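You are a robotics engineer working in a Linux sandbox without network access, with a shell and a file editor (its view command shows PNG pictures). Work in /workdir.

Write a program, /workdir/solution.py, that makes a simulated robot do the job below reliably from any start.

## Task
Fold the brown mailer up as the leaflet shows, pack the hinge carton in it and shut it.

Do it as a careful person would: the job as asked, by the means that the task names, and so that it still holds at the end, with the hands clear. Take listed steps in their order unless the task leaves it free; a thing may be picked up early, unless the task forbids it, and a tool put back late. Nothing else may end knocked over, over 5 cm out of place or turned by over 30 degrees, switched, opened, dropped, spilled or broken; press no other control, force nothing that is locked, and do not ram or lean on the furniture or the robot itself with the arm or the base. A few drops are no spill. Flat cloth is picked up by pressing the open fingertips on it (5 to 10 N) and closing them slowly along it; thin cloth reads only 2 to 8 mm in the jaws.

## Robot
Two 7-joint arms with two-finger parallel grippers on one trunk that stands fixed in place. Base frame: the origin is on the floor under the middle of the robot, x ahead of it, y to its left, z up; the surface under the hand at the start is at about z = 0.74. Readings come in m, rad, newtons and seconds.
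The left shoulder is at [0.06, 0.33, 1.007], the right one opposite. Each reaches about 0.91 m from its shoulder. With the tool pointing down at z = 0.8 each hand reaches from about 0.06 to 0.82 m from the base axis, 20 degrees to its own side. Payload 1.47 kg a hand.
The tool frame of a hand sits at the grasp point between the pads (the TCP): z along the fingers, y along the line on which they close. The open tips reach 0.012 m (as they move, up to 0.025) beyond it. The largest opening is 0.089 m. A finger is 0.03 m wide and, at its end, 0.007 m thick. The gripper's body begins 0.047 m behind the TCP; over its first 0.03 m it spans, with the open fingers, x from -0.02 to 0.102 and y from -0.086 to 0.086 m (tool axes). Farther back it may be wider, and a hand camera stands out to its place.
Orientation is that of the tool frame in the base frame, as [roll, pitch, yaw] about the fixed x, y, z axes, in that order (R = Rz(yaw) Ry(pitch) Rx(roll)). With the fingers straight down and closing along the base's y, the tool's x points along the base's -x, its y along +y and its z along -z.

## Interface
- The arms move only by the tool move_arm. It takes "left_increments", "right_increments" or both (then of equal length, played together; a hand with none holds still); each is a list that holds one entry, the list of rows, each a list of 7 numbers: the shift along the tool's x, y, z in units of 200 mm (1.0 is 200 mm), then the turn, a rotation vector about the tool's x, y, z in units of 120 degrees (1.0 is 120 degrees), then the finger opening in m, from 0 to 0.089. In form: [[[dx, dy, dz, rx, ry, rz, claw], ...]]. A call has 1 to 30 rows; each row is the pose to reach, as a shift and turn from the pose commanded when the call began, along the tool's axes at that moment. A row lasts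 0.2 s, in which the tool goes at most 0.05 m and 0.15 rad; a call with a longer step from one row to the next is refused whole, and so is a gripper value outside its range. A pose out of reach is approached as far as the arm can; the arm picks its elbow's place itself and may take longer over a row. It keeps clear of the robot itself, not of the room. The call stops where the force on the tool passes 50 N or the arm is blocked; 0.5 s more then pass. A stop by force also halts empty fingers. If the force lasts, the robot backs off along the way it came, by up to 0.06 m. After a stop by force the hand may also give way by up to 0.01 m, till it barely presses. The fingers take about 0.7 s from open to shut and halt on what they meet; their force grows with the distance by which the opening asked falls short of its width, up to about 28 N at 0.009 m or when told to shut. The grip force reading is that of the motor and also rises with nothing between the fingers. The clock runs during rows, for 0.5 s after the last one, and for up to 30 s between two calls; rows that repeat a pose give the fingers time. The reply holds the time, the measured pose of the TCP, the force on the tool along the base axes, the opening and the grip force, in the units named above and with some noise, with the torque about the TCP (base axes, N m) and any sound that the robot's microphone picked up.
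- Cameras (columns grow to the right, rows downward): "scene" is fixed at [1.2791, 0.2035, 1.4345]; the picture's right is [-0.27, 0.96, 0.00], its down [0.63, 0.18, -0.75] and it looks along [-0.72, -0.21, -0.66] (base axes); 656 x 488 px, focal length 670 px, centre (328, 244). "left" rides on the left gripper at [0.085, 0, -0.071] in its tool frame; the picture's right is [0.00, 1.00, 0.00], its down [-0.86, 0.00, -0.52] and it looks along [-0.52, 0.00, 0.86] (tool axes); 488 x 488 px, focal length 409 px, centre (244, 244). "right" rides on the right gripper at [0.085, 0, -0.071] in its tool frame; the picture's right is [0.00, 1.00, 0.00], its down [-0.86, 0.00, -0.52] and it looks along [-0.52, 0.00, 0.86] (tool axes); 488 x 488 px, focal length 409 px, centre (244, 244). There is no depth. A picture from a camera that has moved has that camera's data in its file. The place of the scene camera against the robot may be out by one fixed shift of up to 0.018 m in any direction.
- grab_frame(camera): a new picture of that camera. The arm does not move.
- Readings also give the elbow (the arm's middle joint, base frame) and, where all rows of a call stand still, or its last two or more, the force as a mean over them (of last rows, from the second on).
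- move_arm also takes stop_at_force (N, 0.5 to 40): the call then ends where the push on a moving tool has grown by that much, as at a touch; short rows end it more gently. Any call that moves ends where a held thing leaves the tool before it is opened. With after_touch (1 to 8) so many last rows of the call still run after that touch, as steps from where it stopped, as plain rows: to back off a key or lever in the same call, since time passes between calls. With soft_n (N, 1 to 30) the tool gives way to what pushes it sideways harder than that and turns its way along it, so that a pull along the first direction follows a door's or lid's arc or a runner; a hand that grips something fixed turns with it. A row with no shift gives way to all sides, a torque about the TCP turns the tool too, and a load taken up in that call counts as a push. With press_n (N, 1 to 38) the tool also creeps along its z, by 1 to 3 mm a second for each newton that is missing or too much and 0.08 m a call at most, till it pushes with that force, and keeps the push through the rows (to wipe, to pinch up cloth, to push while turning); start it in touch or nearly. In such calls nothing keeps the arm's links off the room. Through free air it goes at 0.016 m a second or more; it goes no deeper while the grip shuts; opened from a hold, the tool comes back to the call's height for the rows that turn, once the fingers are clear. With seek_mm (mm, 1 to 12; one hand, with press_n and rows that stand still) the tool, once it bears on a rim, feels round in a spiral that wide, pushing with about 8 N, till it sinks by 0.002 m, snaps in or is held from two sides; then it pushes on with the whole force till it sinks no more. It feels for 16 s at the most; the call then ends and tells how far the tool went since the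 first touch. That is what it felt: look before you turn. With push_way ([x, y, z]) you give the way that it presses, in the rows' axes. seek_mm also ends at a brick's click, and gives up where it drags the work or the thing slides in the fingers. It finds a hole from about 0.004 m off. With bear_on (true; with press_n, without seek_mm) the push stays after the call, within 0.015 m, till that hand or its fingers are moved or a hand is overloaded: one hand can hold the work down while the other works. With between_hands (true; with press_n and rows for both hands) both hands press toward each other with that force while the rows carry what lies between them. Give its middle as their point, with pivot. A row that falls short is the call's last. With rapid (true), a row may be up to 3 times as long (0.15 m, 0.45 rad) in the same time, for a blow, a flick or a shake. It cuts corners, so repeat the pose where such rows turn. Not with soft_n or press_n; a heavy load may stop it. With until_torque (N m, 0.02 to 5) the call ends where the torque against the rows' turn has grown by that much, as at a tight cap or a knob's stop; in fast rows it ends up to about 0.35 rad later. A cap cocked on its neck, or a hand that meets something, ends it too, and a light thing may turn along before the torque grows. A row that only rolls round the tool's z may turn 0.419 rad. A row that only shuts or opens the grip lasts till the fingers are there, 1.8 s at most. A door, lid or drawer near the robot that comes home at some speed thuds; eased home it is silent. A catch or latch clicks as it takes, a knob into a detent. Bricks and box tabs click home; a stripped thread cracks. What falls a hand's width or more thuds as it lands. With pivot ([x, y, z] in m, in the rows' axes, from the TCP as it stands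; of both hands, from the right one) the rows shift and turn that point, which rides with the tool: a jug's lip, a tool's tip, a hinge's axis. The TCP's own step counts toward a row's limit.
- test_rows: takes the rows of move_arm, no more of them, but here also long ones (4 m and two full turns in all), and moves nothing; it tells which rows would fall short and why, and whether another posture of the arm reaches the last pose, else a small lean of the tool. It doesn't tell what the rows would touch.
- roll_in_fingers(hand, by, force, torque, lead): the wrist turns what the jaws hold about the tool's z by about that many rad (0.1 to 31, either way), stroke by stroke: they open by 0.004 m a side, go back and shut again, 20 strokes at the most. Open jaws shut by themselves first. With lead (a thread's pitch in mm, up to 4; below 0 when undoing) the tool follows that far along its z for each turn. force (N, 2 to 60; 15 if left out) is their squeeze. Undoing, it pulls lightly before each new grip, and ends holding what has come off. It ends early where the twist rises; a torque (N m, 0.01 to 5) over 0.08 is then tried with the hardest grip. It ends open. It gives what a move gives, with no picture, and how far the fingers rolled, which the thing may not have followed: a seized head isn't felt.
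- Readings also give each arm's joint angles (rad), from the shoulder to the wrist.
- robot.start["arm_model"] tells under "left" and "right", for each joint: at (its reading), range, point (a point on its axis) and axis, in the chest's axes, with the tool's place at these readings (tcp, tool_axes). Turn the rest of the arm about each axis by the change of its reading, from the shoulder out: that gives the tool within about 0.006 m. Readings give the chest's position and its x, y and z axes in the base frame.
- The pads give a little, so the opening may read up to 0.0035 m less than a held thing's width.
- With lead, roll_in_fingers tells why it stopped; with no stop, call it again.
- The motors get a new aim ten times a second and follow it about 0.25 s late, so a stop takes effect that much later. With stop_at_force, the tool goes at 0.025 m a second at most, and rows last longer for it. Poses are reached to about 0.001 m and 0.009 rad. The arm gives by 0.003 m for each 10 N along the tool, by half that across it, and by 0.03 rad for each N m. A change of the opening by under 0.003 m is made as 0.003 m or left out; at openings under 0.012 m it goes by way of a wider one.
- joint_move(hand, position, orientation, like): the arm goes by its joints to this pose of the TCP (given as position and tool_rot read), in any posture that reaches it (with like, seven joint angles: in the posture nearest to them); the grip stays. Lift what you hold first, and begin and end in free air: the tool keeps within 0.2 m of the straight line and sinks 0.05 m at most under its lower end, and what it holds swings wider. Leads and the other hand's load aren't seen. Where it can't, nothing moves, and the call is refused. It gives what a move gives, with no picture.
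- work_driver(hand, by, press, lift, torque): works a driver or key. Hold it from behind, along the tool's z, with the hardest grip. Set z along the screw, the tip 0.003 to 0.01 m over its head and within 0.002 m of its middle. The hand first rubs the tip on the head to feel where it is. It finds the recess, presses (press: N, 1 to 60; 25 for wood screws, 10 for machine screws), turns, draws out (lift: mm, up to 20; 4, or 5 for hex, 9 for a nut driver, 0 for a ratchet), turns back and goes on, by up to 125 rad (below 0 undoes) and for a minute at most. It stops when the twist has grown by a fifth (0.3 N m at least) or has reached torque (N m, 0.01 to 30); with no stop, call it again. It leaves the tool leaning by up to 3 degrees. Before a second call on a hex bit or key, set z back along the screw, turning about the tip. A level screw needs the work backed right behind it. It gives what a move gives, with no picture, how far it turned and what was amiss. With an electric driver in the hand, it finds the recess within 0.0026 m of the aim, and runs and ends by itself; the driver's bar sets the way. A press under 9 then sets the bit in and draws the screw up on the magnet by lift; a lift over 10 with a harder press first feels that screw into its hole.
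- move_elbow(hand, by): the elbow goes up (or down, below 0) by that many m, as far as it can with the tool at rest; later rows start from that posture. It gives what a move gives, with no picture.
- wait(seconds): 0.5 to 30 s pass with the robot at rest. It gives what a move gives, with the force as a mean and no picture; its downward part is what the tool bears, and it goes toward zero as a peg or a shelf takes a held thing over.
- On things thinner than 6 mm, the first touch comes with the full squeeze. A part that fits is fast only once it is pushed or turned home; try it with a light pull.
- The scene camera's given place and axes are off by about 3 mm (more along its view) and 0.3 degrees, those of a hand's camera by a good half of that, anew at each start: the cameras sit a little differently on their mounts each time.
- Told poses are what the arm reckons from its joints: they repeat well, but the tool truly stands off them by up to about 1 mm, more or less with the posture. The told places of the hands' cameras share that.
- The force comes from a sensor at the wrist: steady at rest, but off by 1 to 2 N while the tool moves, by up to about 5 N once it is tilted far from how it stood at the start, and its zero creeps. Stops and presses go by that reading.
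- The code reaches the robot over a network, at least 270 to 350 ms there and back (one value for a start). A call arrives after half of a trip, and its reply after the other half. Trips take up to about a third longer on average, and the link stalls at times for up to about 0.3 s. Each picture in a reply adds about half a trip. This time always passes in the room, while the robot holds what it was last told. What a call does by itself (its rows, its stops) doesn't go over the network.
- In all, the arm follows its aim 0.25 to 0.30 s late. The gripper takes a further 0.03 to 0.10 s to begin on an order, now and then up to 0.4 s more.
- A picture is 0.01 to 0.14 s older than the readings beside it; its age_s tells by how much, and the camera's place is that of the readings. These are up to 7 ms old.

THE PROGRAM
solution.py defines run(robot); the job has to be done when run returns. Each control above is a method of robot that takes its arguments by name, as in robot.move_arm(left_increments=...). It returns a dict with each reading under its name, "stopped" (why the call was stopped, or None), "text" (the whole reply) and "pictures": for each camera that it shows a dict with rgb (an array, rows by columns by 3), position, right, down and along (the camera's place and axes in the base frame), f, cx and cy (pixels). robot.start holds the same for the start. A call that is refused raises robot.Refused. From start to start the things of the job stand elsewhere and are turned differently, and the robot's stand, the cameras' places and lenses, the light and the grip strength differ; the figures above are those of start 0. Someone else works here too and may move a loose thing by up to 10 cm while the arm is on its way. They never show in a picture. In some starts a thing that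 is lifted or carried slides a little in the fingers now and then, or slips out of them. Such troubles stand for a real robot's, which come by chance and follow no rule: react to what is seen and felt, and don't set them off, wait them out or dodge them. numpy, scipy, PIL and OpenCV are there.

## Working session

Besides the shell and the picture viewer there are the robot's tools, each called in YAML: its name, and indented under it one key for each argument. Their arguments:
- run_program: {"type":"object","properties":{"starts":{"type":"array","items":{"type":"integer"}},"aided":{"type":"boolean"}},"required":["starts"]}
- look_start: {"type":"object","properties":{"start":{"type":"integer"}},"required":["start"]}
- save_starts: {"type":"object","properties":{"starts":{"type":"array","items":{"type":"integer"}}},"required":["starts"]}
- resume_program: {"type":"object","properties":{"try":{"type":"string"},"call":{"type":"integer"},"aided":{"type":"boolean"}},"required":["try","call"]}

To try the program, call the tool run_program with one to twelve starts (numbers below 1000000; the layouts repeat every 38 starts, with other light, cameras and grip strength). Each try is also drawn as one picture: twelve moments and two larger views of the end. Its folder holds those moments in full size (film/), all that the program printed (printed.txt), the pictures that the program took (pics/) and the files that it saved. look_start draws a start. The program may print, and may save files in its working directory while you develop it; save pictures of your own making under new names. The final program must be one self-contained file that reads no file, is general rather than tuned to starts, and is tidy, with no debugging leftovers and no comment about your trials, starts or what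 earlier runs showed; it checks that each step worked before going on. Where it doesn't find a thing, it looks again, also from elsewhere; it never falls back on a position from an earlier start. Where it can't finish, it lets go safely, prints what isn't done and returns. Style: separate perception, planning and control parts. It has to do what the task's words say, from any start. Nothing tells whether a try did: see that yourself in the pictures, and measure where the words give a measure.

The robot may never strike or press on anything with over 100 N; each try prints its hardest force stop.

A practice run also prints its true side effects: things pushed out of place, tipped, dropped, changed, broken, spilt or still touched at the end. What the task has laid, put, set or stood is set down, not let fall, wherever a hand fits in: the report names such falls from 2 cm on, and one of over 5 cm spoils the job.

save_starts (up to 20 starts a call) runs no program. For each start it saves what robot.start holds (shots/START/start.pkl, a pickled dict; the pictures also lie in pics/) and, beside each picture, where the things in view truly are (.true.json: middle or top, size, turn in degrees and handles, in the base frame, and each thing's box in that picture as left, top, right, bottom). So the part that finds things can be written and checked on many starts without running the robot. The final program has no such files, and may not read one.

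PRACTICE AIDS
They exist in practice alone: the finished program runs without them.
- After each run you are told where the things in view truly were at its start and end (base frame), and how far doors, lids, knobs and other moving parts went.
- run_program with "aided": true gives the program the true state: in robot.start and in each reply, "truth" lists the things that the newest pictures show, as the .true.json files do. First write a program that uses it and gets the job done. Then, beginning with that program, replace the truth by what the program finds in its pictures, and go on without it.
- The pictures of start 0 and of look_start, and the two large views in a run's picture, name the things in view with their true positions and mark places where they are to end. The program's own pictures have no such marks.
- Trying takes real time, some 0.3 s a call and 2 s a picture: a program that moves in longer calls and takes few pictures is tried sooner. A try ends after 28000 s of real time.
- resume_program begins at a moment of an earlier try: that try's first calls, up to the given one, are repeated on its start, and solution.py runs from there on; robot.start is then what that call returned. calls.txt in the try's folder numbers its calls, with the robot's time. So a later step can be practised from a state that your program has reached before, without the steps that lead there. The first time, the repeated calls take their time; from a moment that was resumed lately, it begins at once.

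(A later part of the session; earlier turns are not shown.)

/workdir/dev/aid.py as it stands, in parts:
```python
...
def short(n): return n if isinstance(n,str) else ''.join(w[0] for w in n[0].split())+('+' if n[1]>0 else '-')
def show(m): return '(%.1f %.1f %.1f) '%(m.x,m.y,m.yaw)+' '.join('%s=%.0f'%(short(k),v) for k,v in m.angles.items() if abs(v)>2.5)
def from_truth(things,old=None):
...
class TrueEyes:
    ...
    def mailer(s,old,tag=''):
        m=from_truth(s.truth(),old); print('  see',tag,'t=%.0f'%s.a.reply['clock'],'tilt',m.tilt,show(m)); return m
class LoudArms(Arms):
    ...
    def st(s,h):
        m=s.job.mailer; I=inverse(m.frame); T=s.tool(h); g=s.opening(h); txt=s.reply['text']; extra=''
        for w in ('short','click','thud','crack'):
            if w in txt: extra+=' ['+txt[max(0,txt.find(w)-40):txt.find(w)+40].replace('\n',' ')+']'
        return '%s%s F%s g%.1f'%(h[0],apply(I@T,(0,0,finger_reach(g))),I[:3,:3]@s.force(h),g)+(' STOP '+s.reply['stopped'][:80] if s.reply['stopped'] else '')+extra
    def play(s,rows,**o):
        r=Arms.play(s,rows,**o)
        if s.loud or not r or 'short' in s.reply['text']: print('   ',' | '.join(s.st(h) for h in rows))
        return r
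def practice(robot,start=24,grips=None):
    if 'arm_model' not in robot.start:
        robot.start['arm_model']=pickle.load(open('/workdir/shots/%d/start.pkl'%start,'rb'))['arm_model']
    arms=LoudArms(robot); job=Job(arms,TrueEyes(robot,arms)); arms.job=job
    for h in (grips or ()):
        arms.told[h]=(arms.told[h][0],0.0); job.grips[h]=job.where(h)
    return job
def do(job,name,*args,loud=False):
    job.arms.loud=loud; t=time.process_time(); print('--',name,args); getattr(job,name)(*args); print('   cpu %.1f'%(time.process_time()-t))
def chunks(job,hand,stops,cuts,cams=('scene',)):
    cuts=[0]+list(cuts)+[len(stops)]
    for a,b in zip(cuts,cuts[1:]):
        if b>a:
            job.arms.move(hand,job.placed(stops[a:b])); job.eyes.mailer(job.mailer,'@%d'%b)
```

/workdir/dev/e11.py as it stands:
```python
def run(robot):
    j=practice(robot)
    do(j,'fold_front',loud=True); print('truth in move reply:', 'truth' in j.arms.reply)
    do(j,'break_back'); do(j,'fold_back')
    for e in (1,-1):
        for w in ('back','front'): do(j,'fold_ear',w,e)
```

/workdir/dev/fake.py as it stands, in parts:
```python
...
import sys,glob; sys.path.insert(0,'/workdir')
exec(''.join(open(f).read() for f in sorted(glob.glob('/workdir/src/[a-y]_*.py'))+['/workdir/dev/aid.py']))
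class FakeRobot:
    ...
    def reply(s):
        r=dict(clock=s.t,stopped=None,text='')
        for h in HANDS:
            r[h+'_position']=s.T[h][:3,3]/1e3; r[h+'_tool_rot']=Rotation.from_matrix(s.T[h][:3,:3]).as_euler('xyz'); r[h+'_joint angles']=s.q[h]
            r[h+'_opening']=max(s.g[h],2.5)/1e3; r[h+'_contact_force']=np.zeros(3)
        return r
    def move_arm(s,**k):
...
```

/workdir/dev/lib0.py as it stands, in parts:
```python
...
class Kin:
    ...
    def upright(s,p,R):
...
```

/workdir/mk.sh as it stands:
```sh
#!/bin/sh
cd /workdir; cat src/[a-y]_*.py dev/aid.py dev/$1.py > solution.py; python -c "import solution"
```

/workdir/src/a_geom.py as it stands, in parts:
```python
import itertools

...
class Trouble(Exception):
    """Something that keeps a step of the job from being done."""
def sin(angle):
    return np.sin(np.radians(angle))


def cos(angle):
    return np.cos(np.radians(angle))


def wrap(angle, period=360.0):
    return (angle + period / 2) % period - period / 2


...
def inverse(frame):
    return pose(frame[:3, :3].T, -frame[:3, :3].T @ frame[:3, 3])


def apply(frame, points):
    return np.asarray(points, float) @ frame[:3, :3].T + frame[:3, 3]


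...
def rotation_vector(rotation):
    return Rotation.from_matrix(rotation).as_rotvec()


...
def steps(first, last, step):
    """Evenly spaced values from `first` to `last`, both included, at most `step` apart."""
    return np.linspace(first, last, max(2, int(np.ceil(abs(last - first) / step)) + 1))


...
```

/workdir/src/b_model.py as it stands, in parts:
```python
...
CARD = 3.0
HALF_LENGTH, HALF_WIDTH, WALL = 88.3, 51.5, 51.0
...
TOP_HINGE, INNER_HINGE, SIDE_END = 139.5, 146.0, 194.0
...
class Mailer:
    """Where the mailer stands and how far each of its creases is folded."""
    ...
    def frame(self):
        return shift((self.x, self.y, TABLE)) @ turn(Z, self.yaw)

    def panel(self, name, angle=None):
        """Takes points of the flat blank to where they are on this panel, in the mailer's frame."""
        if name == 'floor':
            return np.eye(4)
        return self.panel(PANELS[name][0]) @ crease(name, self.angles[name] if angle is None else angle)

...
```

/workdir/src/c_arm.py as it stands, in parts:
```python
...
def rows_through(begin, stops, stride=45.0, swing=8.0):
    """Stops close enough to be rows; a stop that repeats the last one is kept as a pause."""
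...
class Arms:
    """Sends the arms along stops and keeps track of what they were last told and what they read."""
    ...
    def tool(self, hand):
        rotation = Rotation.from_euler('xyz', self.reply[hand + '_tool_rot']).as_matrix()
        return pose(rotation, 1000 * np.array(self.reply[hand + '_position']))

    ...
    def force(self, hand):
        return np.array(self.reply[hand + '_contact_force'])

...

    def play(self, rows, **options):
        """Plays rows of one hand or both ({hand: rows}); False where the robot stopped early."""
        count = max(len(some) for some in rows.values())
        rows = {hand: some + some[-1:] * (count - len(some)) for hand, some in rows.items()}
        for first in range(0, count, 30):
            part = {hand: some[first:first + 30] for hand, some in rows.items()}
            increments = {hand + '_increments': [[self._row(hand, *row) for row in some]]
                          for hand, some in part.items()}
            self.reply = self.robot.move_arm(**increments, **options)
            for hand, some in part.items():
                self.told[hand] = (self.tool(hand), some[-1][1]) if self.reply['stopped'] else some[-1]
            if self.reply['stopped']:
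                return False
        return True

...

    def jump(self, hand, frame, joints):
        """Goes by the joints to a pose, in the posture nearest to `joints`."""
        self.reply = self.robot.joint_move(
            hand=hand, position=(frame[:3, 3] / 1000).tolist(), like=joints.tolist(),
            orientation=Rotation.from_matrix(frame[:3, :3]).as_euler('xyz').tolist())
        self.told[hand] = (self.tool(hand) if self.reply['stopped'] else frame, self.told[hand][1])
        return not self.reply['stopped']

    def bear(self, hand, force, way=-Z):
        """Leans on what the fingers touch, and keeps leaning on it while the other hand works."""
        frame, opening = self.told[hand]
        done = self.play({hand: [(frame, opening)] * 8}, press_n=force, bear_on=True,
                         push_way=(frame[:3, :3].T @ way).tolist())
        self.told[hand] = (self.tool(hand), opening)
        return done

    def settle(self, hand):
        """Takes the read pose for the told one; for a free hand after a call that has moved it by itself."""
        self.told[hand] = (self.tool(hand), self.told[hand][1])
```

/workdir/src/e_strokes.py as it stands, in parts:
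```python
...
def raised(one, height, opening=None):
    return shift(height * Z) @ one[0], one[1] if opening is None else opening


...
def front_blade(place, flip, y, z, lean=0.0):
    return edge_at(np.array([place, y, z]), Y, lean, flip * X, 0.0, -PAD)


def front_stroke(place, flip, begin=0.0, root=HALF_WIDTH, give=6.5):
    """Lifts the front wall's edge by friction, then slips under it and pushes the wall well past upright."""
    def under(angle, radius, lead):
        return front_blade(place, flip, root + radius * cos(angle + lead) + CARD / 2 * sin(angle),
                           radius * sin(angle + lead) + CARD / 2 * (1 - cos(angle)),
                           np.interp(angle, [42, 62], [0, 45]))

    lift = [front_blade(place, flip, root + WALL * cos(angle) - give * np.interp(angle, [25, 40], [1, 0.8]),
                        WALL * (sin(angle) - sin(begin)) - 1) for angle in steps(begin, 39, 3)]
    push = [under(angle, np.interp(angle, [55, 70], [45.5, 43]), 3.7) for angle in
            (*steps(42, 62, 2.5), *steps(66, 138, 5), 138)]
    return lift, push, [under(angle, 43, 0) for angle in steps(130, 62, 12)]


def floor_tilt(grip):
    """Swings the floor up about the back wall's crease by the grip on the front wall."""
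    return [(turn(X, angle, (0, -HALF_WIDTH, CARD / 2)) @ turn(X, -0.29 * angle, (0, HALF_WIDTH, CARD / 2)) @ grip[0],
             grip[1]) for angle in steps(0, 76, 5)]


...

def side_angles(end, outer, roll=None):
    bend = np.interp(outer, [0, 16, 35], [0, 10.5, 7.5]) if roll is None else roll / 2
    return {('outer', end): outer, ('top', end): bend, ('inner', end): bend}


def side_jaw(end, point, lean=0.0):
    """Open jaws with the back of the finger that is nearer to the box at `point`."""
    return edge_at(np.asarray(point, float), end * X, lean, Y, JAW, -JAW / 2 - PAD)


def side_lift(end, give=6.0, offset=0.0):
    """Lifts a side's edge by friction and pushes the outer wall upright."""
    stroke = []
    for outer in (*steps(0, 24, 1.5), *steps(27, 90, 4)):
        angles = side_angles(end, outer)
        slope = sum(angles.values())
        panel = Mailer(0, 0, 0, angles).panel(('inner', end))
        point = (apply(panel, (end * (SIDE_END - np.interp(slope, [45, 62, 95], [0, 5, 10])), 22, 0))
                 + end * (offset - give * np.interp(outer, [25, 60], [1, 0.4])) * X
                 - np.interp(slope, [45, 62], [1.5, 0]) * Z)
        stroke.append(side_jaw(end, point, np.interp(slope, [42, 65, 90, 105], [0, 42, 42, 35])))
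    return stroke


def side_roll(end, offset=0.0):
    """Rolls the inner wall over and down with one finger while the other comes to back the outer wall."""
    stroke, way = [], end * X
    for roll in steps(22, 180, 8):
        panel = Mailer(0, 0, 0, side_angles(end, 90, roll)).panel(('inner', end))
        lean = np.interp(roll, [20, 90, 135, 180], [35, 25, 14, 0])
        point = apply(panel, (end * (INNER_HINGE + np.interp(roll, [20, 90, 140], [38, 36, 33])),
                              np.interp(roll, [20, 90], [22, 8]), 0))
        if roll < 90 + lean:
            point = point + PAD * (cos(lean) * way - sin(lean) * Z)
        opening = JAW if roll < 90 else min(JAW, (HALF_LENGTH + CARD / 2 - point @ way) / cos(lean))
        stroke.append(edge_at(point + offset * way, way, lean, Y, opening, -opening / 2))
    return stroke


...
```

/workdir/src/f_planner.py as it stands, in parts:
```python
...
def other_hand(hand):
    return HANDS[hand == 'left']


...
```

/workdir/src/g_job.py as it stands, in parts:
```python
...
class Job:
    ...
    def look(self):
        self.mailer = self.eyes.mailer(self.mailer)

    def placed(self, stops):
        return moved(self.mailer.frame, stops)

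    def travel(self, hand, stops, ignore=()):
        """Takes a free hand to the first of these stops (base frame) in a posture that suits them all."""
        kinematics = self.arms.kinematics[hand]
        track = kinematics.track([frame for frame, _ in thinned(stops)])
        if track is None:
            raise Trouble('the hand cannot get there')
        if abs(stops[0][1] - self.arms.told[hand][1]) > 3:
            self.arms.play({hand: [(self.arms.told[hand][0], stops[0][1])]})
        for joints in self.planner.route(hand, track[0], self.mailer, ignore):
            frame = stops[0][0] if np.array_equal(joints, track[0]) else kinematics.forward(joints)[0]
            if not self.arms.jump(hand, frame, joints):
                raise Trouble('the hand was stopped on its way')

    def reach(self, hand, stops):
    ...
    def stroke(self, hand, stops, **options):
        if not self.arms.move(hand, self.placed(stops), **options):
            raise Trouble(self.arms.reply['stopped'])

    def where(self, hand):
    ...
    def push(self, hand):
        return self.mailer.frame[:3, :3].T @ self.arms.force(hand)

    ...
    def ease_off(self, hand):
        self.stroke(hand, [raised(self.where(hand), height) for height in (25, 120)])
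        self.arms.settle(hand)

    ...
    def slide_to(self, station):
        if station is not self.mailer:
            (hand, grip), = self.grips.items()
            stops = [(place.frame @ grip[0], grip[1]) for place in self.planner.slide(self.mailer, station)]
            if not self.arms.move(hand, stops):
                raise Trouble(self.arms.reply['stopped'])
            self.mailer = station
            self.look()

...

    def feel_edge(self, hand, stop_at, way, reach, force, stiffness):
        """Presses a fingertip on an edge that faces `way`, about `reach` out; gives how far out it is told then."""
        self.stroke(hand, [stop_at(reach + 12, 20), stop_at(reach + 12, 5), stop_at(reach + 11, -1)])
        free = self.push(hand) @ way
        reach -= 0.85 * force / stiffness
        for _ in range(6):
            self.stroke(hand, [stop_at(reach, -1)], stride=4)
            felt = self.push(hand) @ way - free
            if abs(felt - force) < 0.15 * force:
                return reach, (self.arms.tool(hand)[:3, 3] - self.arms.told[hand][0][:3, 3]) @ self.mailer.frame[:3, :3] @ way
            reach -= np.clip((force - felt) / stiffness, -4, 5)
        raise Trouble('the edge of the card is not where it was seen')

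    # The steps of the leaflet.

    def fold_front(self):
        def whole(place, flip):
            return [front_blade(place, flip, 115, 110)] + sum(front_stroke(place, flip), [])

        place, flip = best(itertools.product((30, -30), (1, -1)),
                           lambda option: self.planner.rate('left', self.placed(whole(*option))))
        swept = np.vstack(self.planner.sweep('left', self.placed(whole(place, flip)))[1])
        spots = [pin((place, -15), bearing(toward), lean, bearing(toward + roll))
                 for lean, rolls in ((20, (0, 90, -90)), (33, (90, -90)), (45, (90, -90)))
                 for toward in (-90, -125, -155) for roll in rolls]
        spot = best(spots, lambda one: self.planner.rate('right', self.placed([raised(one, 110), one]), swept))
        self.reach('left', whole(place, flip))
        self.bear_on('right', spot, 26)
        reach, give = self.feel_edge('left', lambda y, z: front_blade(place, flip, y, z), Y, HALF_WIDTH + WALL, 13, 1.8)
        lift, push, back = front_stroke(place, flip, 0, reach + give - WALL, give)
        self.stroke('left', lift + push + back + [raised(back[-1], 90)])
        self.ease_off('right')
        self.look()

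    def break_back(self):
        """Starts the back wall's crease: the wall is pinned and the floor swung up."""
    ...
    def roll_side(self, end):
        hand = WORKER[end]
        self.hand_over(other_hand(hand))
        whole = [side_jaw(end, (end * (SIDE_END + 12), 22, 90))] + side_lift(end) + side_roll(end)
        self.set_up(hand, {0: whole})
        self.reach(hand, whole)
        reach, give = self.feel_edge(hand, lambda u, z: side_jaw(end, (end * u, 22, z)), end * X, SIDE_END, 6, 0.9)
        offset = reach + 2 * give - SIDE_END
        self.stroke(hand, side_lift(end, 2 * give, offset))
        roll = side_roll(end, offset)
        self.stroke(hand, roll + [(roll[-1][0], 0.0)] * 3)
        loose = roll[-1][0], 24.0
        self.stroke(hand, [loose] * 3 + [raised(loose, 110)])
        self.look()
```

```bash
cd /workdir; cat runs/023_start24/calls.txt; ls runs/023_start24/film; cat runs/015_start24/printed.txt | head -20
```

```text
1 0.2 s grab_frame
2 0.6 s grab_frame
3 1.1 s grab_frame
4 3.0 s move_arm
5 7.1 s joint_move
6 8.8 s move_arm
7 14.7 s joint_move
8 16.5 s move_arm
9 18.9 s move_arm
10 21.7 s move_arm
11 23.6 s move_arm
12 24.7 s move_arm
13 31.5 s move_arm
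14 36.4 s move_arm
15 38.1 s move_arm
16 38.4 s grab_frame
17 45.8 s joint_move
18 48.2 s move_arm
19 51.1 s joint_move
20 54.8 s move_arm
00_0s.png
01_0s.png
02_7s.png
03_15s.png
04_22s.png
05_32s.png
06_32s.png
07_38s.png
08_38s.png
09_46s.png
10_51s.png
11_55s.png
start t=0 (566 59 1 t0) 
pin r tip[ 27.7 -13.7   8.8] F[-8.4 -4.8 25.5] g0
pinned t=10 (569 61 1 t0) 
down l tip[ 29.8 120.5  -0.1] F[0.5 0.5 2. ] g0
touch 95.8 102.3 8.3 l tip[ 29.3 109.3   0. ] F[-2.1  8.8  4.1] g0
touch 93.2 101.9 11.0 l tip[ 29.6 108.9   0. ] F[-3.2 11.5  5.1] g0
l tip[ 29.9 103.6  21.4] F[ 0.4 10.  -0.4] g0
F30 t=23 (569 61 1 t0) front=26
l tip[30.7 57.8 51.3] F[-1.3  3.7  7.5] g0
F90 t=28 (570 61 1 t0) front=90
l tip[30.4 25.4 24.3] F[-5.   8.1  9.1] g0
Ftop t=34 (570 61 1 t0) front=142 fe+=-15 fe-=-15
Frest t=39 (570 61 1 t0) front=76 fe+=-2 fe-=-2
F t=42 (569 60 1 t0) front=76 fe+=-2 fe-=-2
around l tip[29.9 51.5 14.8] F[0.3 0.2 0.1] g40
grip l tip[30.2 51.9 15. ] F[0.3 0.2 0.3] g3
gripped t=54 (570 59 1 t0) front=90 fe+=-2 fe-=-2
carried l tip[30.3 51.1 15.4] F[ 0.2 -0.2  0.5] g3
carried t=61 (410 78 90 t0) front=90 fe+=-2 fe-=-2
free t=64 (410 78 90 t0) front=76 fe+=-2 fe-=-2
```

View /workdir/runs/023_start24/film.png

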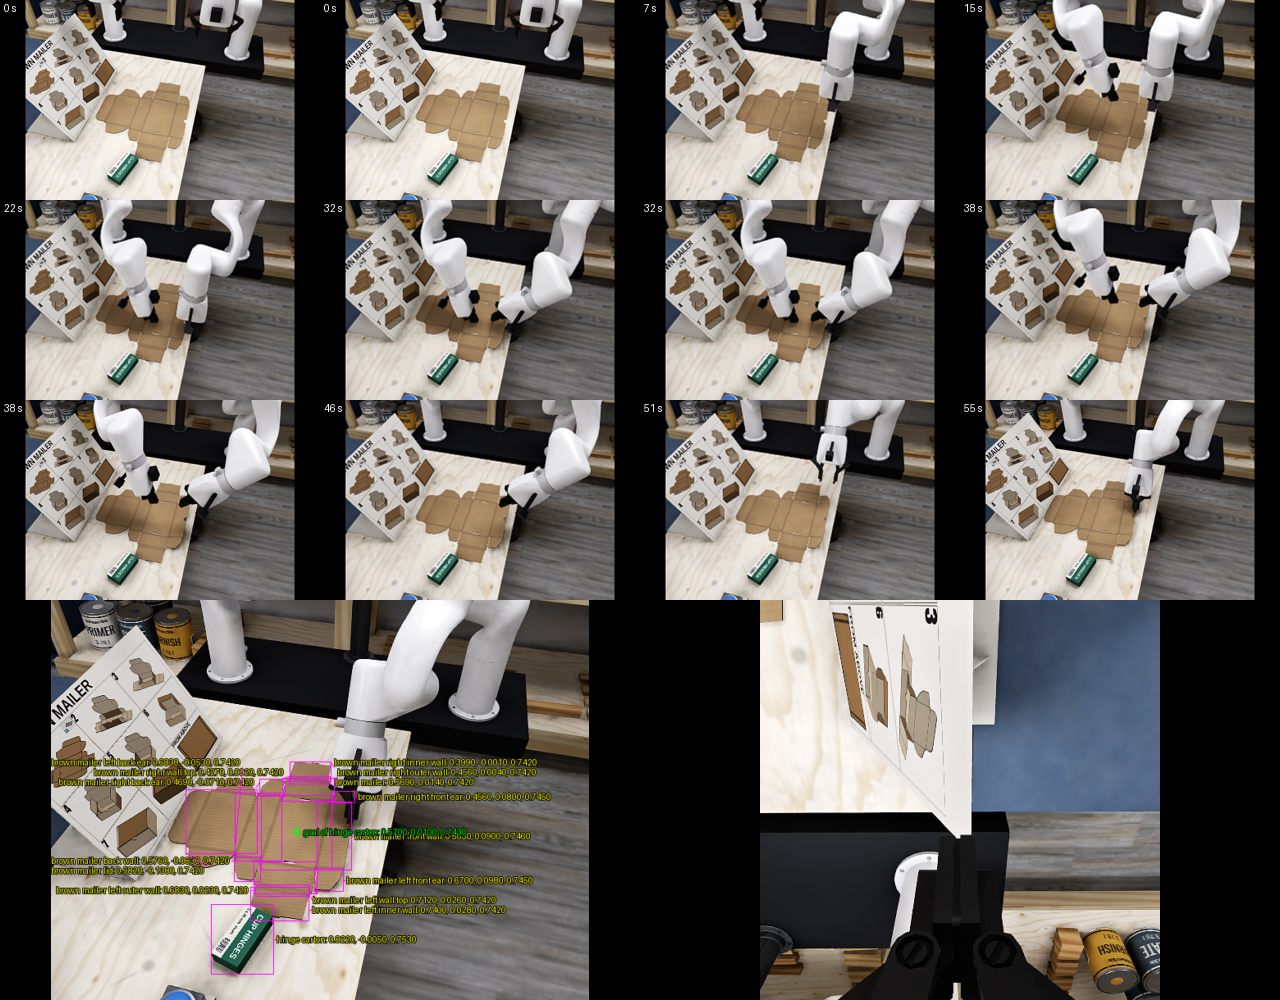

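```bash
cd /workdir && python - <<'EOF'
s=open('/workdir/src/e_strokes.py').read()
old=s[s.index("def front_stroke("):s.index("def floor_tilt(")]
s=s.replace(old,'''def pry(stop_at, root, length, give):
    """Lifts the edge of a flat panel by friction, far enough that it stays off the table afterwards."""
    radius = length - give
    return ([stop_at(root + radius * cos(angle), radius * sin(angle) - 1) for angle in (*steps(0, 24, 2.5), *steps(29, 70, 5))]
            + [stop_at(root + length * cos(angle) + gap, length * sin(angle)) for angle, gap in ((60, 3), (45, 8), (30, 16))])


def front_stroke(place, flip, root=HALF_WIDTH):
    """Slips under the raised edge of the front wall and pushes the wall well past upright."""
    def under(angle, radius=44.0):
        return front_blade(place, flip, root + radius * cos(angle), CARD / 2 + radius * sin(angle), 45)

    return ([front_blade(place, flip, root + 64, height, 45) for height in (26, 11.5)]
            + [under(angle) for angle in (*steps(13, 140, 7), 140, *steps(128, 62, 14))] + [raised(under(62), 90)])


''')
old=s[s.index("def side_lift("):s.index("def side_roll(")]
s=s.replace(old,'''def side_lift(end, offset=0.0):
    """Slips under the raised edge of a side and pushes the outer wall upright."""
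    stroke = [side_jaw(end, (end * (SIDE_END + 14 + offset), 22, 12))]
    for angle in steps(6.5, 98, 5):
        radius = np.interp(angle, [6, 15, 25], [105, 100, 95])
        point = end * (HALF_LENGTH + offset + radius * cos(angle)), 22, radius * sin(angle)
        stroke.append(side_jaw(end, point, np.interp(angle, [6, 27, 85, 98], [5, 42, 42, 35])))
    return stroke


''')
s=s.replace('''def side_angles(end, outer, roll=None):
    bend = np.interp(outer, [0, 16, 35], [0, 10.5, 7.5]) if roll is None else roll / 2
    return {('outer', end): outer, ('top', end): bend, ('inner', end): bend}


''','')
s=s.replace("panel = Mailer(0, 0, 0, side_angles(end, 90, roll)).panel(('inner', end))","angles = {('outer', end): 90, ('top', end): roll / 2, ('inner', end): roll / 2}\n        panel = Mailer(0, 0, 0, angles).panel(('inner', end))")
s=s.replace("for roll in steps(22, 180, 8):","for roll in steps(28, 180, 8):")
open('/workdir/src/e_strokes.py','w').write(s)
s=open('/workdir/src/g_job.py').read()
old=s[s.index("    def feel_edge("):s.index("    # The steps of the leaflet.")]
s=s.replace(old,'''    def feel_edge(self, hand, stop_at, way, reach, force, stiffness):
        """Presses a fingertip on an edge that lies about `reach` out along `way`.

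        Gives how far out the edge truly lies, and by how much the two arms give under the force.
        """
        def out(frame):
            return apply(inverse(self.mailer.frame), frame[:3, 3]) @ way

        self.stroke(hand, [stop_at(reach + 13, 20), stop_at(reach + 13, 5), stop_at(reach + 12, -1)])
        free, holder = self.push(hand) @ way, out(self.arms.tool(other_hand(hand)))
        reach -= force / stiffness
        for _ in range(6):
            self.stroke(hand, [stop_at(reach, -1)], stride=4)
            felt = self.push(hand) @ way - free
            if abs(felt - force) < 0.15 * force:
                give = (out(self.arms.tool(hand)) - out(self.arms.told[hand][0])
                        + holder - out(self.arms.tool(other_hand(hand))))
                return reach + give, give
            reach -= np.clip((force - felt) / stiffness, -4, 5)
        raise Trouble('the edge of the card is not where it was seen')

''')
s=s.replace("[front_blade(place, flip, 115, 110)] + sum(front_stroke(place, flip), [])","[front_blade(place, flip, 115, 110), front_blade(place, flip, 110, 0)] + front_stroke(place, flip)")
old=s[s.index("        reach, give = self.feel_edge('left'"):s.index("        self.ease_off('right')\n        self.look()\n\n    def break_back")]
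s=s.replace(old,'''        blade = functools.partial(front_blade, place, flip)
        edge, give = self.feel_edge('left', blade, Y, HALF_WIDTH + WALL, 14, 1.8)
        self.stroke('left', pry(blade, edge - WALL, WALL, give))
        self.stroke('left', front_stroke(place, flip, edge - WALL))
''')
old=s[s.index("        reach, give = self.feel_edge(hand, lambda u"):s.index("        roll = side_roll(end, offset)")]
s=s.replace(old,'''        jaw = lambda u, z: side_jaw(end, (end * u, 22, z))
        edge, give = self.feel_edge(hand, jaw, end * X, SIDE_END, 6, 0.9)
        offset = edge - SIDE_END
        self.stroke(hand, pry(jaw, HALF_LENGTH + offset, SIDE_END - HALF_LENGTH, give))
        self.stroke(hand, side_lift(end, offset))
''')
open('/workdir/src/g_job.py','w').write(s)
s=open('/workdir/src/a_geom.py').read()
s=s.replace("import itertools","import functools\nimport itertools")
open('/workdir/src/a_geom.py','w').write(s)
s=open('/workdir/dev/aid.py').read()
s=s.replace("print('   ',' | '.join(s.st(h) for h in rows))","print('   ',' | '.join(s.st(h) for h in rows),show(from_truth(s.reply.get('truth',[]))) if s.loud==2 else '')")
open('/workdir/dev/aid.py','w').write(s)
EOF
sed -i "s/loud=True); print.*/loud=2)/" dev/e11.py; ./mk.sh e11
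```

```text
(no output)
```

run_program:
  starts: [24]
  aided: true

```text
start 24: the program crashed; ended at 83 s after 29 calls; force stops 0; side effects: rb box front is still touched; rb box back is still touched; picture: runs/024_start24/film.png
truly, at the start (base frame, m): brown mailer middle [0.566, 0.059, 0.741], turned -179.0 degrees; hinge carton middle [0.816, -0.001, 0.753], turned -17.0 degrees; brown mailer inside top [0.567, 0.055, 0.743], turned -179.0 degrees; mailer leaflet middle [0.55, -0.304, 0.873], turned 180.0 degrees; brown mailer right front ear middle [0.457, 0.132, 0.741], turned to -0.0 degrees (shut 90.0, open 0.0); brown mailer right wall top middle [0.424, 0.056, 0.741], turned to -0.0 degrees (shut 90.0, open 0.0); brown mailer right inner wall middle [0.396, 0.055, 0.741], turned to 0.0 degrees (shut 90.0, open 0.0); brown mailer right outer wall middle [0.452, 0.057, 0.741], turned to -0.0 degrees (shut 90.0, open 0.0); brown mailer front wall middle [0.565, 0.136, 0.741], turned to 0.0 degrees (shut 90.0, open 0.0); brown mailer right lid wing middle [0.475, -0.096, 0.741], turned to 0.0 degrees (shut 90.0, open 0.0); brown mailer tuck flap middle [0.572, -0.165, 0.741], turned to -0.0 degrees (shut 90.0, open 0.0); brown mailer right back ear middle [0.461, -0.019, 0.741], turned to 0.0 degrees (shut 90.0, open 0.0); brown mailer lid middle [0.57, -0.093, 0.741], turned to -0.0 degrees (shut 90.0, open 0.0); brown mailer back wall middle [0.568, -0.018, 0.741], turned to -0.0 degrees (shut 90.0, open 0.0); brown mailer left front ear middle [0.672, 0.138, 0.741], turned to -0.0 degrees (shut 90.0, open 0.0); brown mailer left lid wing middle [0.665, -0.092, 0.741], turned to 0.0 degrees (shut 90.0, open 0.0)
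truly, at the end (base frame, m): brown mailer middle [0.459, 0.094, 0.786], turned 60.0 degrees; hinge carton middle [0.816, -0.001, 0.753], turned -17.0 degrees; brown mailer inside top [0.456, 0.096, 0.783], turned 60.0 degrees; brown mailer front wall middle [0.467, 0.089, 0.848], turned to 75.5 degrees (shut 90.0, open 0.0); brown mailer left back ear middle [0.361, 0.027, 0.742], turned to 0.8 degrees (shut 90.0, open 0.0); brown mailer right front ear middle [0.522, 0.181, 0.847], turned to -1.2 degrees (shut 90.0, open 0.0); brown mailer back wall middle [0.414, 0.121, 0.742], turned to 58.0 degrees (shut 90.0, open 0.0); brown mailer left outer wall middle [0.401, -0.004, 0.786], turned to 2.2 degrees (shut 90.0, open 0.0); brown mailer left lid wing middle [0.3, 0.077, 0.742], turned to 0.9 degrees (shut 90.0, open 0.0); brown mailer left wall top middle [0.385, -0.028, 0.786], turned to -0.0 degrees (shut 90.0, open 0.0); brown mailer lid middle [0.349, 0.159, 0.742], turned to 0.5 degrees (shut 90.0, open 0.0); brown mailer right outer wall middle [0.517, 0.192, 0.786], turned to 0.2 degrees (shut 90.0, open 0.0); brown mailer left front ear middle [0.414, -0.004, 0.847], turned to -0.4 degrees (shut 90.0, open 0.0); brown mailer left inner wall middle [0.37, -0.052, 0.787], turned to -0.0 degrees (shut 90.0, open 0.0); brown mailer right wall top middle [0.531, 0.217, 0.786], turned to 0.0 degrees (shut 90.0, open 0.0); brown mailer right back ear middle [0.469, 0.212, 0.742], turned to 0.1 degrees (shut 90.0, open 0.0)
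truly, parts that move: brown mailer right front ear turns from 90 (shut) to 0 (open) degrees: -0 at the start, -1.2 to -0 on the way, -1.2 at the end; brown mailer right wall top turns from 90 (shut) to 0 (open) degrees: -0 at the start, -0 to -0 on the way, 0 at the end; brown mailer right inner wall turns from 90 (shut) to 0 (open) degrees: 0 at the start, 0 to 0 on the way, 0 at the end; brown mailer right outer wall turns from 90 (shut) to 0 (open) degrees: -0 at the start, -0 to 0.2 on the way, 0.2 at the end; brown mailer front wall turns from 90 (shut) to 0 (open) degrees: 0 at the start, 0 to 115 on the way, 75.5 at the end; brown mailer right lid wing turns from 90 (shut) to 0 (open) degrees: 0 at the start, 0 to 0.2 on the way, 0.2 at the end; brown mailer tuck flap turns from 90 (shut) to 0 (open) degrees: -0 at the start, -0 to -0 on the way, -0 at the end; brown mailer right back ear turns from 90 (shut) to 0 (open) degrees: 0 at the start, 0 to 0.2 on the way, 0.1 at the end
survey (566.0 59.0 1.0) 
-- fold_front ()
    l[-146.5  145.6  266.6] F[0. 0. 0.] g0.0 (566.0 59.0 1.0) 
    r[-142.4 -234.   303.4] F[-0.2  0.1  0.3] g0.0 (566.0 59.0 1.0) 
    r[ 30.1 -15.   11.6] F[ 0.2 -0.   0. ] g0.0 (566.0 59.0 1.0) 
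    r[ 33.  -13.7   8.9] F[-8.5 -5.  25.5] g0.0 (568.0 61.0 1.0) 
    l[ 29.6 121.5  -0.2] F[0.5 0.4 1.1] g0.0 (568.0 61.0 1.0) 
    l[ 29.6 110.6   0. ] F[-2.  10.7  4.3] g0.0 (569.0 61.0 1.0) 
    l[ 29.9 110.4   0. ] F[-2.9 12.2  4.7] g0.0 (569.0 61.0 1.0) 
    l[ 30.1 110.3  -0.1] F[-2.  13.4  4.5] g0.0 (569.0 60.0 1.0) 
    l[ 29.4 119.5  25.8] F[ 0.1 -0.   0.2] g0.0 (570.0 59.0 1.0) front=25
    l[ 29.4  77.9 125.6] F[-0.1  0.4 -0.3] g0.0 (571.0 59.0 1.0) front=67
    r[ 31.3 -15.  110.2] F[-0.1  0.   0. ] g0.0 (570.0 58.0 1.0) front=67
  see  t=41 tilt 0 (570.0 58.0 1.0) front=67
   cpu 0.4
-- break_back ()
  see  t=70 tilt 1 (480.0 80.0 -120.0) front=88
    l[-28.5 -13.1 105.4] F[-1.   0.8 -0.1] g2.9 STOP stopped in row 20 (left hand): the held thing left the tool; the commanded pose  
Traceback (most recent call last):
  File "solution.py", line 982, in run
    do(j,'break_back'); do(j,'fold_back')
    ~~^^^^^^^^^^^^^^^^
  File "solution.py", line 973, in do
    job.arms.loud=loud; t=time.process_time(); print('--',name,args); getattr(job,name)(*args); print('   cpu %.1f'%(time.process_time()-t))
                                                                      ~~~~~~~~~~~~~~~~~^^^^^^^
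  File "solution.py", line 868, in break_back
    self.stroke('left', tilt + tilt[:5:-2] + [tilt[6]])
    ~~~~~~~~~~~^^^^^^^^^^^^^^^^^^^^^^^^^^^^^^^^^^^^^^^^
  File "solution.py", line 741, in stroke
    raise Trouble(self.arms.reply['stopped'])
<run_path>.Trouble: stopped in row 20 (left hand): the held thing left the tool; the commanded pose is now the measured one
```

```bash
cd /workdir && python - <<'EOF'
s=open('/workdir/src/c_arm.py').read()
old=s[s.index("    def play(self"):s.index("    def jump(self")]
s=s.replace(old,'''    def play(self, hand, rows, **options):
        """One call of up to 30 rows; gives why it was stopped, or None."""
        def increment(frame, opening):
            step = inverse(self.told[hand][0]) @ frame
            spin = np.degrees(rotation_vector(step[:3, :3]))
            return [float(value) for value in (*step[:3, 3] / 200, *spin / 120, opening / 1000)]

        self.reply = self.robot.move_arm(**{hand + '_increments': [[increment(*row) for row in rows]]}, **options)
        self.told[hand] = (self.tool(hand), rows[-1][1]) if self.reply['stopped'] else rows[-1]
        return self.reply['stopped']

    def move(self, hand, stops, stride=45.0, **options):
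        """Goes along stops. Card that hinges or slides between the pads ends a call, but not the move."""
        while stops:
            rows = rows_through(self.told[hand], stops, stride)
            stopped = self.play(hand, rows[:30], **options)
            if stopped and 'left the tool' not in stopped:
                raise Trouble(stopped)
            row = re.search(r'row (\\d+)', stopped or '')
            stops = rows[int(row[1]) if row else 30:]
            if stopped and not stops:
                self.play(hand, rows_through(self.told[hand], rows[-1:]))

''')
s=s.replace('''        self.told[hand] = (self.tool(hand) if self.reply['stopped'] else frame, self.told[hand][1])
        return not self.reply['stopped']
''','''        self.told[hand] = (self.tool(hand) if self.reply['stopped'] else frame, self.told[hand][1])
        if self.reply['stopped']:
            raise Trouble(self.reply['stopped'])
''')
s=s.replace('''        done = self.play({hand: [(frame, opening)] * 8}, press_n=force, bear_on=True,
                         push_way=(frame[:3, :3].T @ way).tolist())
        self.told[hand] = (self.tool(hand), opening)
        return done
''','''        self.play(hand, [(frame, opening)] * 8, press_n=force, bear_on=True, push_way=(frame[:3, :3].T @ way).tolist())
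        self.settle(hand)
''')
open('/workdir/src/c_arm.py','w').write(s)
s=open('/workdir/src/g_job.py').read()
s=s.replace("self.arms.play({hand: [(self.arms.told[hand][0], stops[0][1])]})","self.arms.play(hand, [(self.arms.told[hand][0], stops[0][1])])")
s=s.replace('''            if not self.arms.jump(hand, frame, joints):
                raise Trouble('the hand was stopped on its way')
''','''            self.arms.jump(hand, frame, joints)
''')
s=s.replace('''        if not self.arms.move(hand, self.placed(stops), **options):
            raise Trouble(self.arms.reply['stopped'])
''','''        self.arms.move(hand, self.placed(stops), **options)
''')
s=s.replace('''            if not self.arms.move(hand, stops):
                raise Trouble(self.arms.reply['stopped'])
''','''            self.arms.move(hand, stops)
''')
open('/workdir/src/g_job.py','w').write(s)
s=open('/workdir/src/a_geom.py').read()
s=s.replace("import itertools","import itertools\nimport re")
open('/workdir/src/a_geom.py','w').write(s)
s=open('/workdir/src/e_strokes.py').read()
s=s.replace("(*steps(13, 140, 7), 140, *steps(128, 62, 14))","(*steps(13, 146, 7), 146, 146, *steps(132, 62, 14))")
open('/workdir/src/e_strokes.py','w').write(s)
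s=open('/workdir/dev/aid.py').read()
old=s[s.index("    def play(s,rows"):s.index("def practice(")]
s=s.replace(old,'''    def play(s,h,rows,**o):
        r=Arms.play(s,h,rows,**o)
        if s.loud or r or 'short' in s.reply['text'] or 'click' in s.reply['text']:
            a=s.now(); d=' '.join('%s=%.0f'%(short(k),v) for k,v in a.angles.items() if abs(v-s.last.get(k,0))>1.5); s.last|={k:v for k,v in a.angles.items() if abs(v-s.last.get(k,0))>1.5}
            I=inverse(s.job.mailer.frame); print('   %.0f'%s.reply['clock'],s.st(h),'box',apply(I,a.frame[:3,3])[:2],'%.0f t%s'%(wrap(a.yaw-s.job.mailer.yaw),a.tilt),d)
        return r
    last={}
    def now(s): return from_truth(s.reply.get('truth',[]),s.job.mailer)
''')
old=s[s.index("def chunks("):]
s=s.replace(old,'''def chunks(job,hand,stops,n):
    for a in range(0,len(stops),n): job.stroke(hand,stops[a:a+n])
''')
open('/workdir/dev/aid.py','w').write(s)
EOF
cat > dev/e11.py <<'EOF'
def run(robot):
    j=practice(robot)
    do(j,'fold_front')
    do(j,'break_back'); do(j,'fold_back',loud=1)
    for e in (1,-1):
        for w in ('back','front'): do(j,'fold_ear',w,e)
    do(j,'roll_side',-1,loud=1)
EOF
./mk.sh e11
```

```text
(no output)
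```

run_program:
  starts: [24]
  aided: true

```text
start 24: the program crashed; ended at 32 s after 14 calls; force stops 1, the hardest at 50 N; side effects: rb box is still touched; picture: runs/025_start24/film.png
truly, at the start (base frame, m): brown mailer middle [0.566, 0.059, 0.741], turned -179.0 degrees; hinge carton middle [0.816, -0.001, 0.753], turned -17.0 degrees; brown mailer inside top [0.567, 0.055, 0.743], turned -179.0 degrees; mailer leaflet middle [0.55, -0.304, 0.873], turned 180.0 degrees; brown mailer right front ear middle [0.457, 0.132, 0.741], turned to -0.0 degrees (shut 90.0, open 0.0); brown mailer right wall top middle [0.424, 0.056, 0.741], turned to -0.0 degrees (shut 90.0, open 0.0); brown mailer right inner wall middle [0.396, 0.055, 0.741], turned to 0.0 degrees (shut 90.0, open 0.0); brown mailer right outer wall middle [0.452, 0.057, 0.741], turned to -0.0 degrees (shut 90.0, open 0.0); brown mailer front wall middle [0.565, 0.136, 0.741], turned to 0.0 degrees (shut 90.0, open 0.0); brown mailer right lid wing middle [0.475, -0.096, 0.741], turned to 0.0 degrees (shut 90.0, open 0.0); brown mailer tuck flap middle [0.572, -0.165, 0.741], turned to -0.0 degrees (shut 90.0, open 0.0); brown mailer right back ear middle [0.461, -0.019, 0.741], turned to 0.0 degrees (shut 90.0, open 0.0); brown mailer lid middle [0.57, -0.093, 0.741], turned to -0.0 degrees (shut 90.0, open 0.0); brown mailer back wall middle [0.568, -0.018, 0.741], turned to -0.0 degrees (shut 90.0, open 0.0); brown mailer left front ear middle [0.672, 0.138, 0.741], turned to -0.0 degrees (shut 90.0, open 0.0); brown mailer left lid wing middle [0.665, -0.092, 0.741], turned to 0.0 degrees (shut 90.0, open 0.0)
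truly, at the end (base frame, m): brown mailer middle [0.571, 0.059, 0.741], turned -179.0 degrees; hinge carton middle [0.816, -0.001, 0.753], turned -17.0 degrees; brown mailer inside top [0.571, 0.055, 0.743], turned -179.0 degrees; brown mailer front wall middle [0.569, 0.133, 0.752], turned to 24.6 degrees (shut 90.0, open 0.0); brown mailer back wall middle [0.572, -0.018, 0.742], turned to 0.0 degrees (shut 90.0, open 0.0); brown mailer left outer wall middle [0.685, 0.061, 0.742], turned to 0.3 degrees (shut 90.0, open 0.0); brown mailer left front ear middle [0.676, 0.134, 0.752], turned to 0.0 degrees (shut 90.0, open 0.0); brown mailer left back ear middle [0.679, -0.015, 0.742], turned to 0.0 degrees (shut 90.0, open 0.0); brown mailer left wall top middle [0.713, 0.062, 0.742], turned to -0.0 degrees (shut 90.0, open 0.0); brown mailer lid middle [0.574, -0.094, 0.742], turned to -0.0 degrees (shut 90.0, open 0.0); brown mailer right front ear middle [0.462, 0.13, 0.752], turned to -0.0 degrees (shut 90.0, open 0.0); brown mailer left inner wall middle [0.741, 0.062, 0.742], turned to -0.0 degrees (shut 90.0, open 0.0); brown mailer right outer wall middle [0.457, 0.057, 0.742], turned to 0.0 degrees (shut 90.0, open 0.0); brown mailer left lid wing middle [0.669, -0.092, 0.742], turned to -0.0 degrees (shut 90.0, open 0.0); brown mailer right back ear middle [0.465, -0.019, 0.742], turned to 0.0 degrees (shut 90.0, open 0.0); brown mailer right wall top middle [0.428, 0.056, 0.742], turned to -0.0 degrees (shut 90.0, open 0.0)
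truly, parts that move: brown mailer right front ear turns from 90 (shut) to 0 (open) degrees: -0 at the start, -0 to -0 on the way, -0 at the end; brown mailer right wall top turns from 90 (shut) to 0 (open) degrees: -0 at the start, -0 to -0 on the way, -0 at the end; brown mailer right inner wall turns from 90 (shut) to 0 (open) degrees: 0 at the start, 0 to 0 on the way, 0 at the end; brown mailer right outer wall turns from 90 (shut) to 0 (open) degrees: -0 at the start, -0 to -0 on the way, 0 at the end; brown mailer front wall turns from 90 (shut) to 0 (open) degrees: 0 at the start, 0 to 26.4 on the way, 24.6 at the end; brown mailer right lid wing turns from 90 (shut) to 0 (open) degrees: 0 at the start, 0 to 0 on the way, 0 at the end; brown mailer tuck flap turns from 90 (shut) to 0 (open) degrees: -0 at the start, -0 to -0 on the way, -0 at the end; brown mailer right back ear turns from 90 (shut) to 0 (open) degrees: 0 at the start, 0 to 0 on the way, 0 at the end
survey (566.0 59.0 1.0) 
-- fold_front ()
   32 l[ 30.  103.7   6.4] F[-0.1  0.6  0.4] g0.0 STOP stopped in row 10 (right hand): the force on the tool passed its limit at 50 N ( box [ 5.  -0.1] 0 t0 front=25
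Traceback (most recent call last):
  File "solution.py", line 979, in run
    do(j,'fold_front')
    ~~^^^^^^^^^^^^^^^^
  File "solution.py", line 974, in do
    job.arms.loud=loud; t=time.process_time(); print('--',name,args); getattr(job,name)(*args); print('   cpu %.1f'%(time.process_time()-t))
                                                                      ~~~~~~~~~~~~~~~~~^^^^^^^
  File "solution.py", line 841, in fold_front
    self.stroke('left', front_stroke(place, flip, edge - WALL))
    ~~~~~~~~~~~^^^^^^^^^^^^^^^^^^^^^^^^^^^^^^^^^^^^^^^^^^^^^^^^
  File "solution.py", line 739, in stroke
    self.arms.move(hand, self.placed(stops), **options)
    ~~~~~~~~~~~~~~^^^^^^^^^^^^^^^^^^^^^^^^^^^^^^^^^^^^^
  File "solution.py", line 332, in move
    raise Trouble(stopped)
<run_path>.Trouble: stopped in row 10 (right hand): the force on the tool passed its limit at 50 N (the readings are from after the stop); the commanded pose is now the measured one
```

```bash
cd /workdir && grep -n "def hold\|def press\|def pin" -A12 dev/lib0.py | head -50; for r in 005 006 008 010 012 013; do echo == $r; head -c 900 runs/${r}_start24/printed.txt; done
```

```text
== 005
right jm [-0.07 -0.58 -0.    2.04 -0.    1.68 -1.64] 0.0 -> [-0.052, -0.581, -0.009, 2.037, -0.005, 1.684, -1.63] None 4.1
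left jm [ 0.36  0.19 -0.01  1.67  0.57  1.14 -1.43] 0.0 -> [0.354, 0.197, -0.003, 1.663, 0.562, 1.143, -1.424] None 6.5
[0.354, 0.197, -0.003, 1.663, 0.562, 1.143, -1.424]
[0.339, 0.028, 0.023, 2.501, 0.955, 0.634, -2.004]
[0.243, 0.377, -0.044, 2.019, 0.801, 0.806, -1.955]
[0.204, 0.791, -0.045, 1.356, 0.681, 1.014, -1.773]
[0.387, 0.833, -0.031, 1.302, 0.681, 0.918, -1.602]
[0.511, 0.735, 0.007, 1.482, 0.693, 0.768, -1.527]
[0.593, 0.456, 0.056, 1.943, 0.827, 0.557, -1.606]
[0.522, 0.223, 0.094, 2.272, 0.96, 0.515, -1.78]
solution.py:106: UserWarning: Gimbal lock detected. Setting third angle to zero since it is not possible to uniquely determine all angles.
  jm(b,'right',[0.42,0.05,0.85],frame([0.2,1,0],[0,0,-1]))
right jm [0.42 0.48 0.02 2.45 2.19 1.44 0.17] 0.0== 006
right jm [0.65 0.17 0.   1.94 0.06 0.77 2.14] 0.0 -> [0.646, 0.166, 0.005, 1.936, 0.061, 0.77, 2.138] None 6.0
stopped stopped in row 1 (right hand): the force on the tool changed by as much as was asked; the commanded pose now lies on the row's line, as far along as the tool got
[-48.8 -29.4   6.2] [0.6 0.6 1.7]
left jm [0.27 0.3  0.   1.66 0.   1.18 0.3 ] 0.0 -> [0.264, 0.305, 0.014, 1.658, -0.005, 1.182, 0.304] None 14.0
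stopped stopped in row 7 (left hand): the force on the tool changed by as much as was asked; the commanded pose now lies on the row's line, as far along as the tool got
table [ 34.7 112.2  -1.6] [0.1 0.2 0.3] [0.2 0.2 1.6]
[ 35.2 105.8  -0.6] [0.2 0.4 0.2]
stopped stopped in row 5 (left hand): the force on the tool changed by as much as was asked; the commanded pose now lies on the row's line, as far along as the tool got
edge [ 36.  103.    0.8] [-0.2  0.7  2.5] [0.1== 008
right jm [0.56 0.46 0.01 1.48 0.14 1.12 2.06] 0.0 -> [0.595, 0.463, -0.028, 1.484, 0.152, 1.122, 2.059] None 6.0
4 [  0.5 -30.    6.6] [-0.7 -0.7  3.7]
-2 [  1.2 -29.8   5.7] [-4.4 -3.5 13.1]
-6 [  1.7 -29.6   5.3] [-4.9 -4.1 16.9]
left jm [ 0.28  0.29  0.    1.69 -0.    1.17  0.3 ] 0.0 -> [0.281, 0.284, -0.005, 1.691, -0.002, 1.164, 0.3] None 16.5
103 [ 2.990e+01  1.038e+02 -1.000e-01] [0.4 1.5 2.3] [-4.  -3.5 16.6]
101 [ 29.8 103.5  -0.2] [-0.7  3.7  3.1] [-4.  -3.4 16.8]
99 [ 2.980e+01  1.032e+02 -1.000e-01] [-0.5  6.   3.5] [-4.  -3.3 16.4]
97 [ 2.990e+01  1.031e+02 -1.000e-01] [-1.2  7.2  3.9] [-3.8 -3.2 16.6]
2 [ 2.99e+01  1.03e+02 -1.00e-01] [0.5 6.6 0.4]  t=28.1 [0.568, 0.06, 0.741] -179.0 0 {}
4 [ 29.8 102.8   1.2] [ 1.1  6.4 -0.5]  t=30.1 [0.568, 0.06, 0.741] -179.0 0 {'front wall': 1.4}
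6 [ 30.1 102.9   2.4] [ 1.3  6.3 -0.6]  t=32.2 [0.568, 0.06, 0.742] -179.0 0 {'front wall':== 010
right jm [0.57 0.48 0.02 1.48 0.23 1.06 2.03] 0.0 -> [0.593, 0.48, -0.017, 1.478, 0.251, 1.068, 2.016] None 5.9
5 [ 0.8 -1.8  7.8] [-0.8 -0.9  4.3]
-10 [ 2.4 -1.3  6.2] [-7.3 -6.1 24.3]
left jm [0.29 0.19 0.   1.82 0.   1.13 0.32] 0.0 -> [0.318, 0.194, -0.026, 1.813, 0.005, 1.136, 0.309] None 15.6
6 [ -0.3 102.6   2.3] [ 0.3 11.  -0.4]  t=24.4 [0.567, 0.06, 0.741] -179.0 0 {'front wall': 2.5}
12 [  0.1 102.    7.3] [ 0.5 10.5 -1.2]  t=26.6 [0.567, 0.06, 0.741] -179.0 0 {'front wall': 8.2}
18 [ -0.1 101.   12.5] [ 1.1 10.2 -2. ]  t=28.8 [0.567, 0.06, 0.741] -179.0 0 {'front wall': 14.1}
24 [ 0.3 99.5 16.8] [ 0.  11.5 -1. ]  t=30.9 [0.568, 0.06, 0.741] -179.0 0 {'front wall': 19.5}
30 [ 0.3 96.5 23.3] [-0.3 11.   0.2]  t=33.0 [0.568, 0.059, 0.741] -179.0 0 {'front wall': 27.6}
36 [ 0.5 93.7 28.2] [-1.1 11.5  2. ]  t=35.1 [0.568, 0.059, 0.741] -179.0 0 {'front wall': 33.9}
45 [ 0.7 87.7 35.== 012
start t=0 (566 59 1 t0) 
0 -8 0 (-40, 0, 0) l tip[ 2.1 -1.2  2.5] F[-5.5  3.3 18.4] g0
   l tip[-32.3  -0.1   2.6] F[ 4.4  1.2 14.1] g0
  drag t=10 (548 58 2 t0) 
0 -20 0 (0, 40, 0) l tip[ 2.6 -1.9  3. ] F[-0.2  0.4  1.1] g0 STOP stopped in row 7 (left hand): the force on the tool passed i
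   l tip[ 5.1 38.2  2.7] F[-0.1 -1.   2.5] g0
  drag t=18 (551 72 2 t0) 
0 -10 25 (-40, 0, 0) l tip[ 3.3 -1.7  8.2] F[-11.3   7.4  35.2] g0
   l tip[-3.9 -3.1  9. ] F[-0.4  0.3  1.2] g0 STOP stopped in row 6 (left hand): the force on the tool passed i
  drag t=26 (549 69 2 t0) 
60 -10 0 (0, 40, 0) l tip[ 3.5 -0.4  2.5] F[-4.1  5.  21.7] g62
   l tip[3.1 0.6 3.2] F[-0.2  1.5  4. ] g59 STOP stopped in row 4 (left hand): the force on the tool passed i
  drag t=34 (551 69 2 t0) 
60 -10 0 (40, 0, 0) l tip[ 1.5 -0.9  2.3] F[-6.7  4.7 21.9] g62
   l tip[39.1 -5.7  3.2] F[-1.3  0.6  3. ] g59 STOP stopped in ro== 013
start t=0 (566 59 1 t0) 
pin r tip[  2.  -13.8   9. ] F[-6.1 -3.1 18.2] g0
down l tip[ -0.4 120.1   0.1] F[-0.7  0.6  2.1] g0
touch 97.3 103.7 8.5 l tip[ -0.2 110.7  -0.2] F[-2.8  9.2  5. ] g0
l tip[-0.3 58.3 47.2] F[0.1 0.2 0.1] g0
F90 t=26 (568 60 1 t0) 
l tip[-0.2 23.6 20.9] F[0.  0.3 0.4] g0
Ftop t=31 (569 60 1 t0) 
Frest t=36 (569 60 1 t0) 
F t=38 (568 60 1 t0) 
around l tip[30.6 51.4 15.9] F[0.  0.2 0.5] g40
grip l tip[30.3 51.5 15.2] F[-0.1  0.3  0.1] g0
gripped t=46 (568 60 1 t0) 
carried l tip[30.  52.  15.2] F[ 0.2 -0.1  0.2] g0
carried t=52 (568 60 1 t0) 
free t=55 (568 60 1 t0) 
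```

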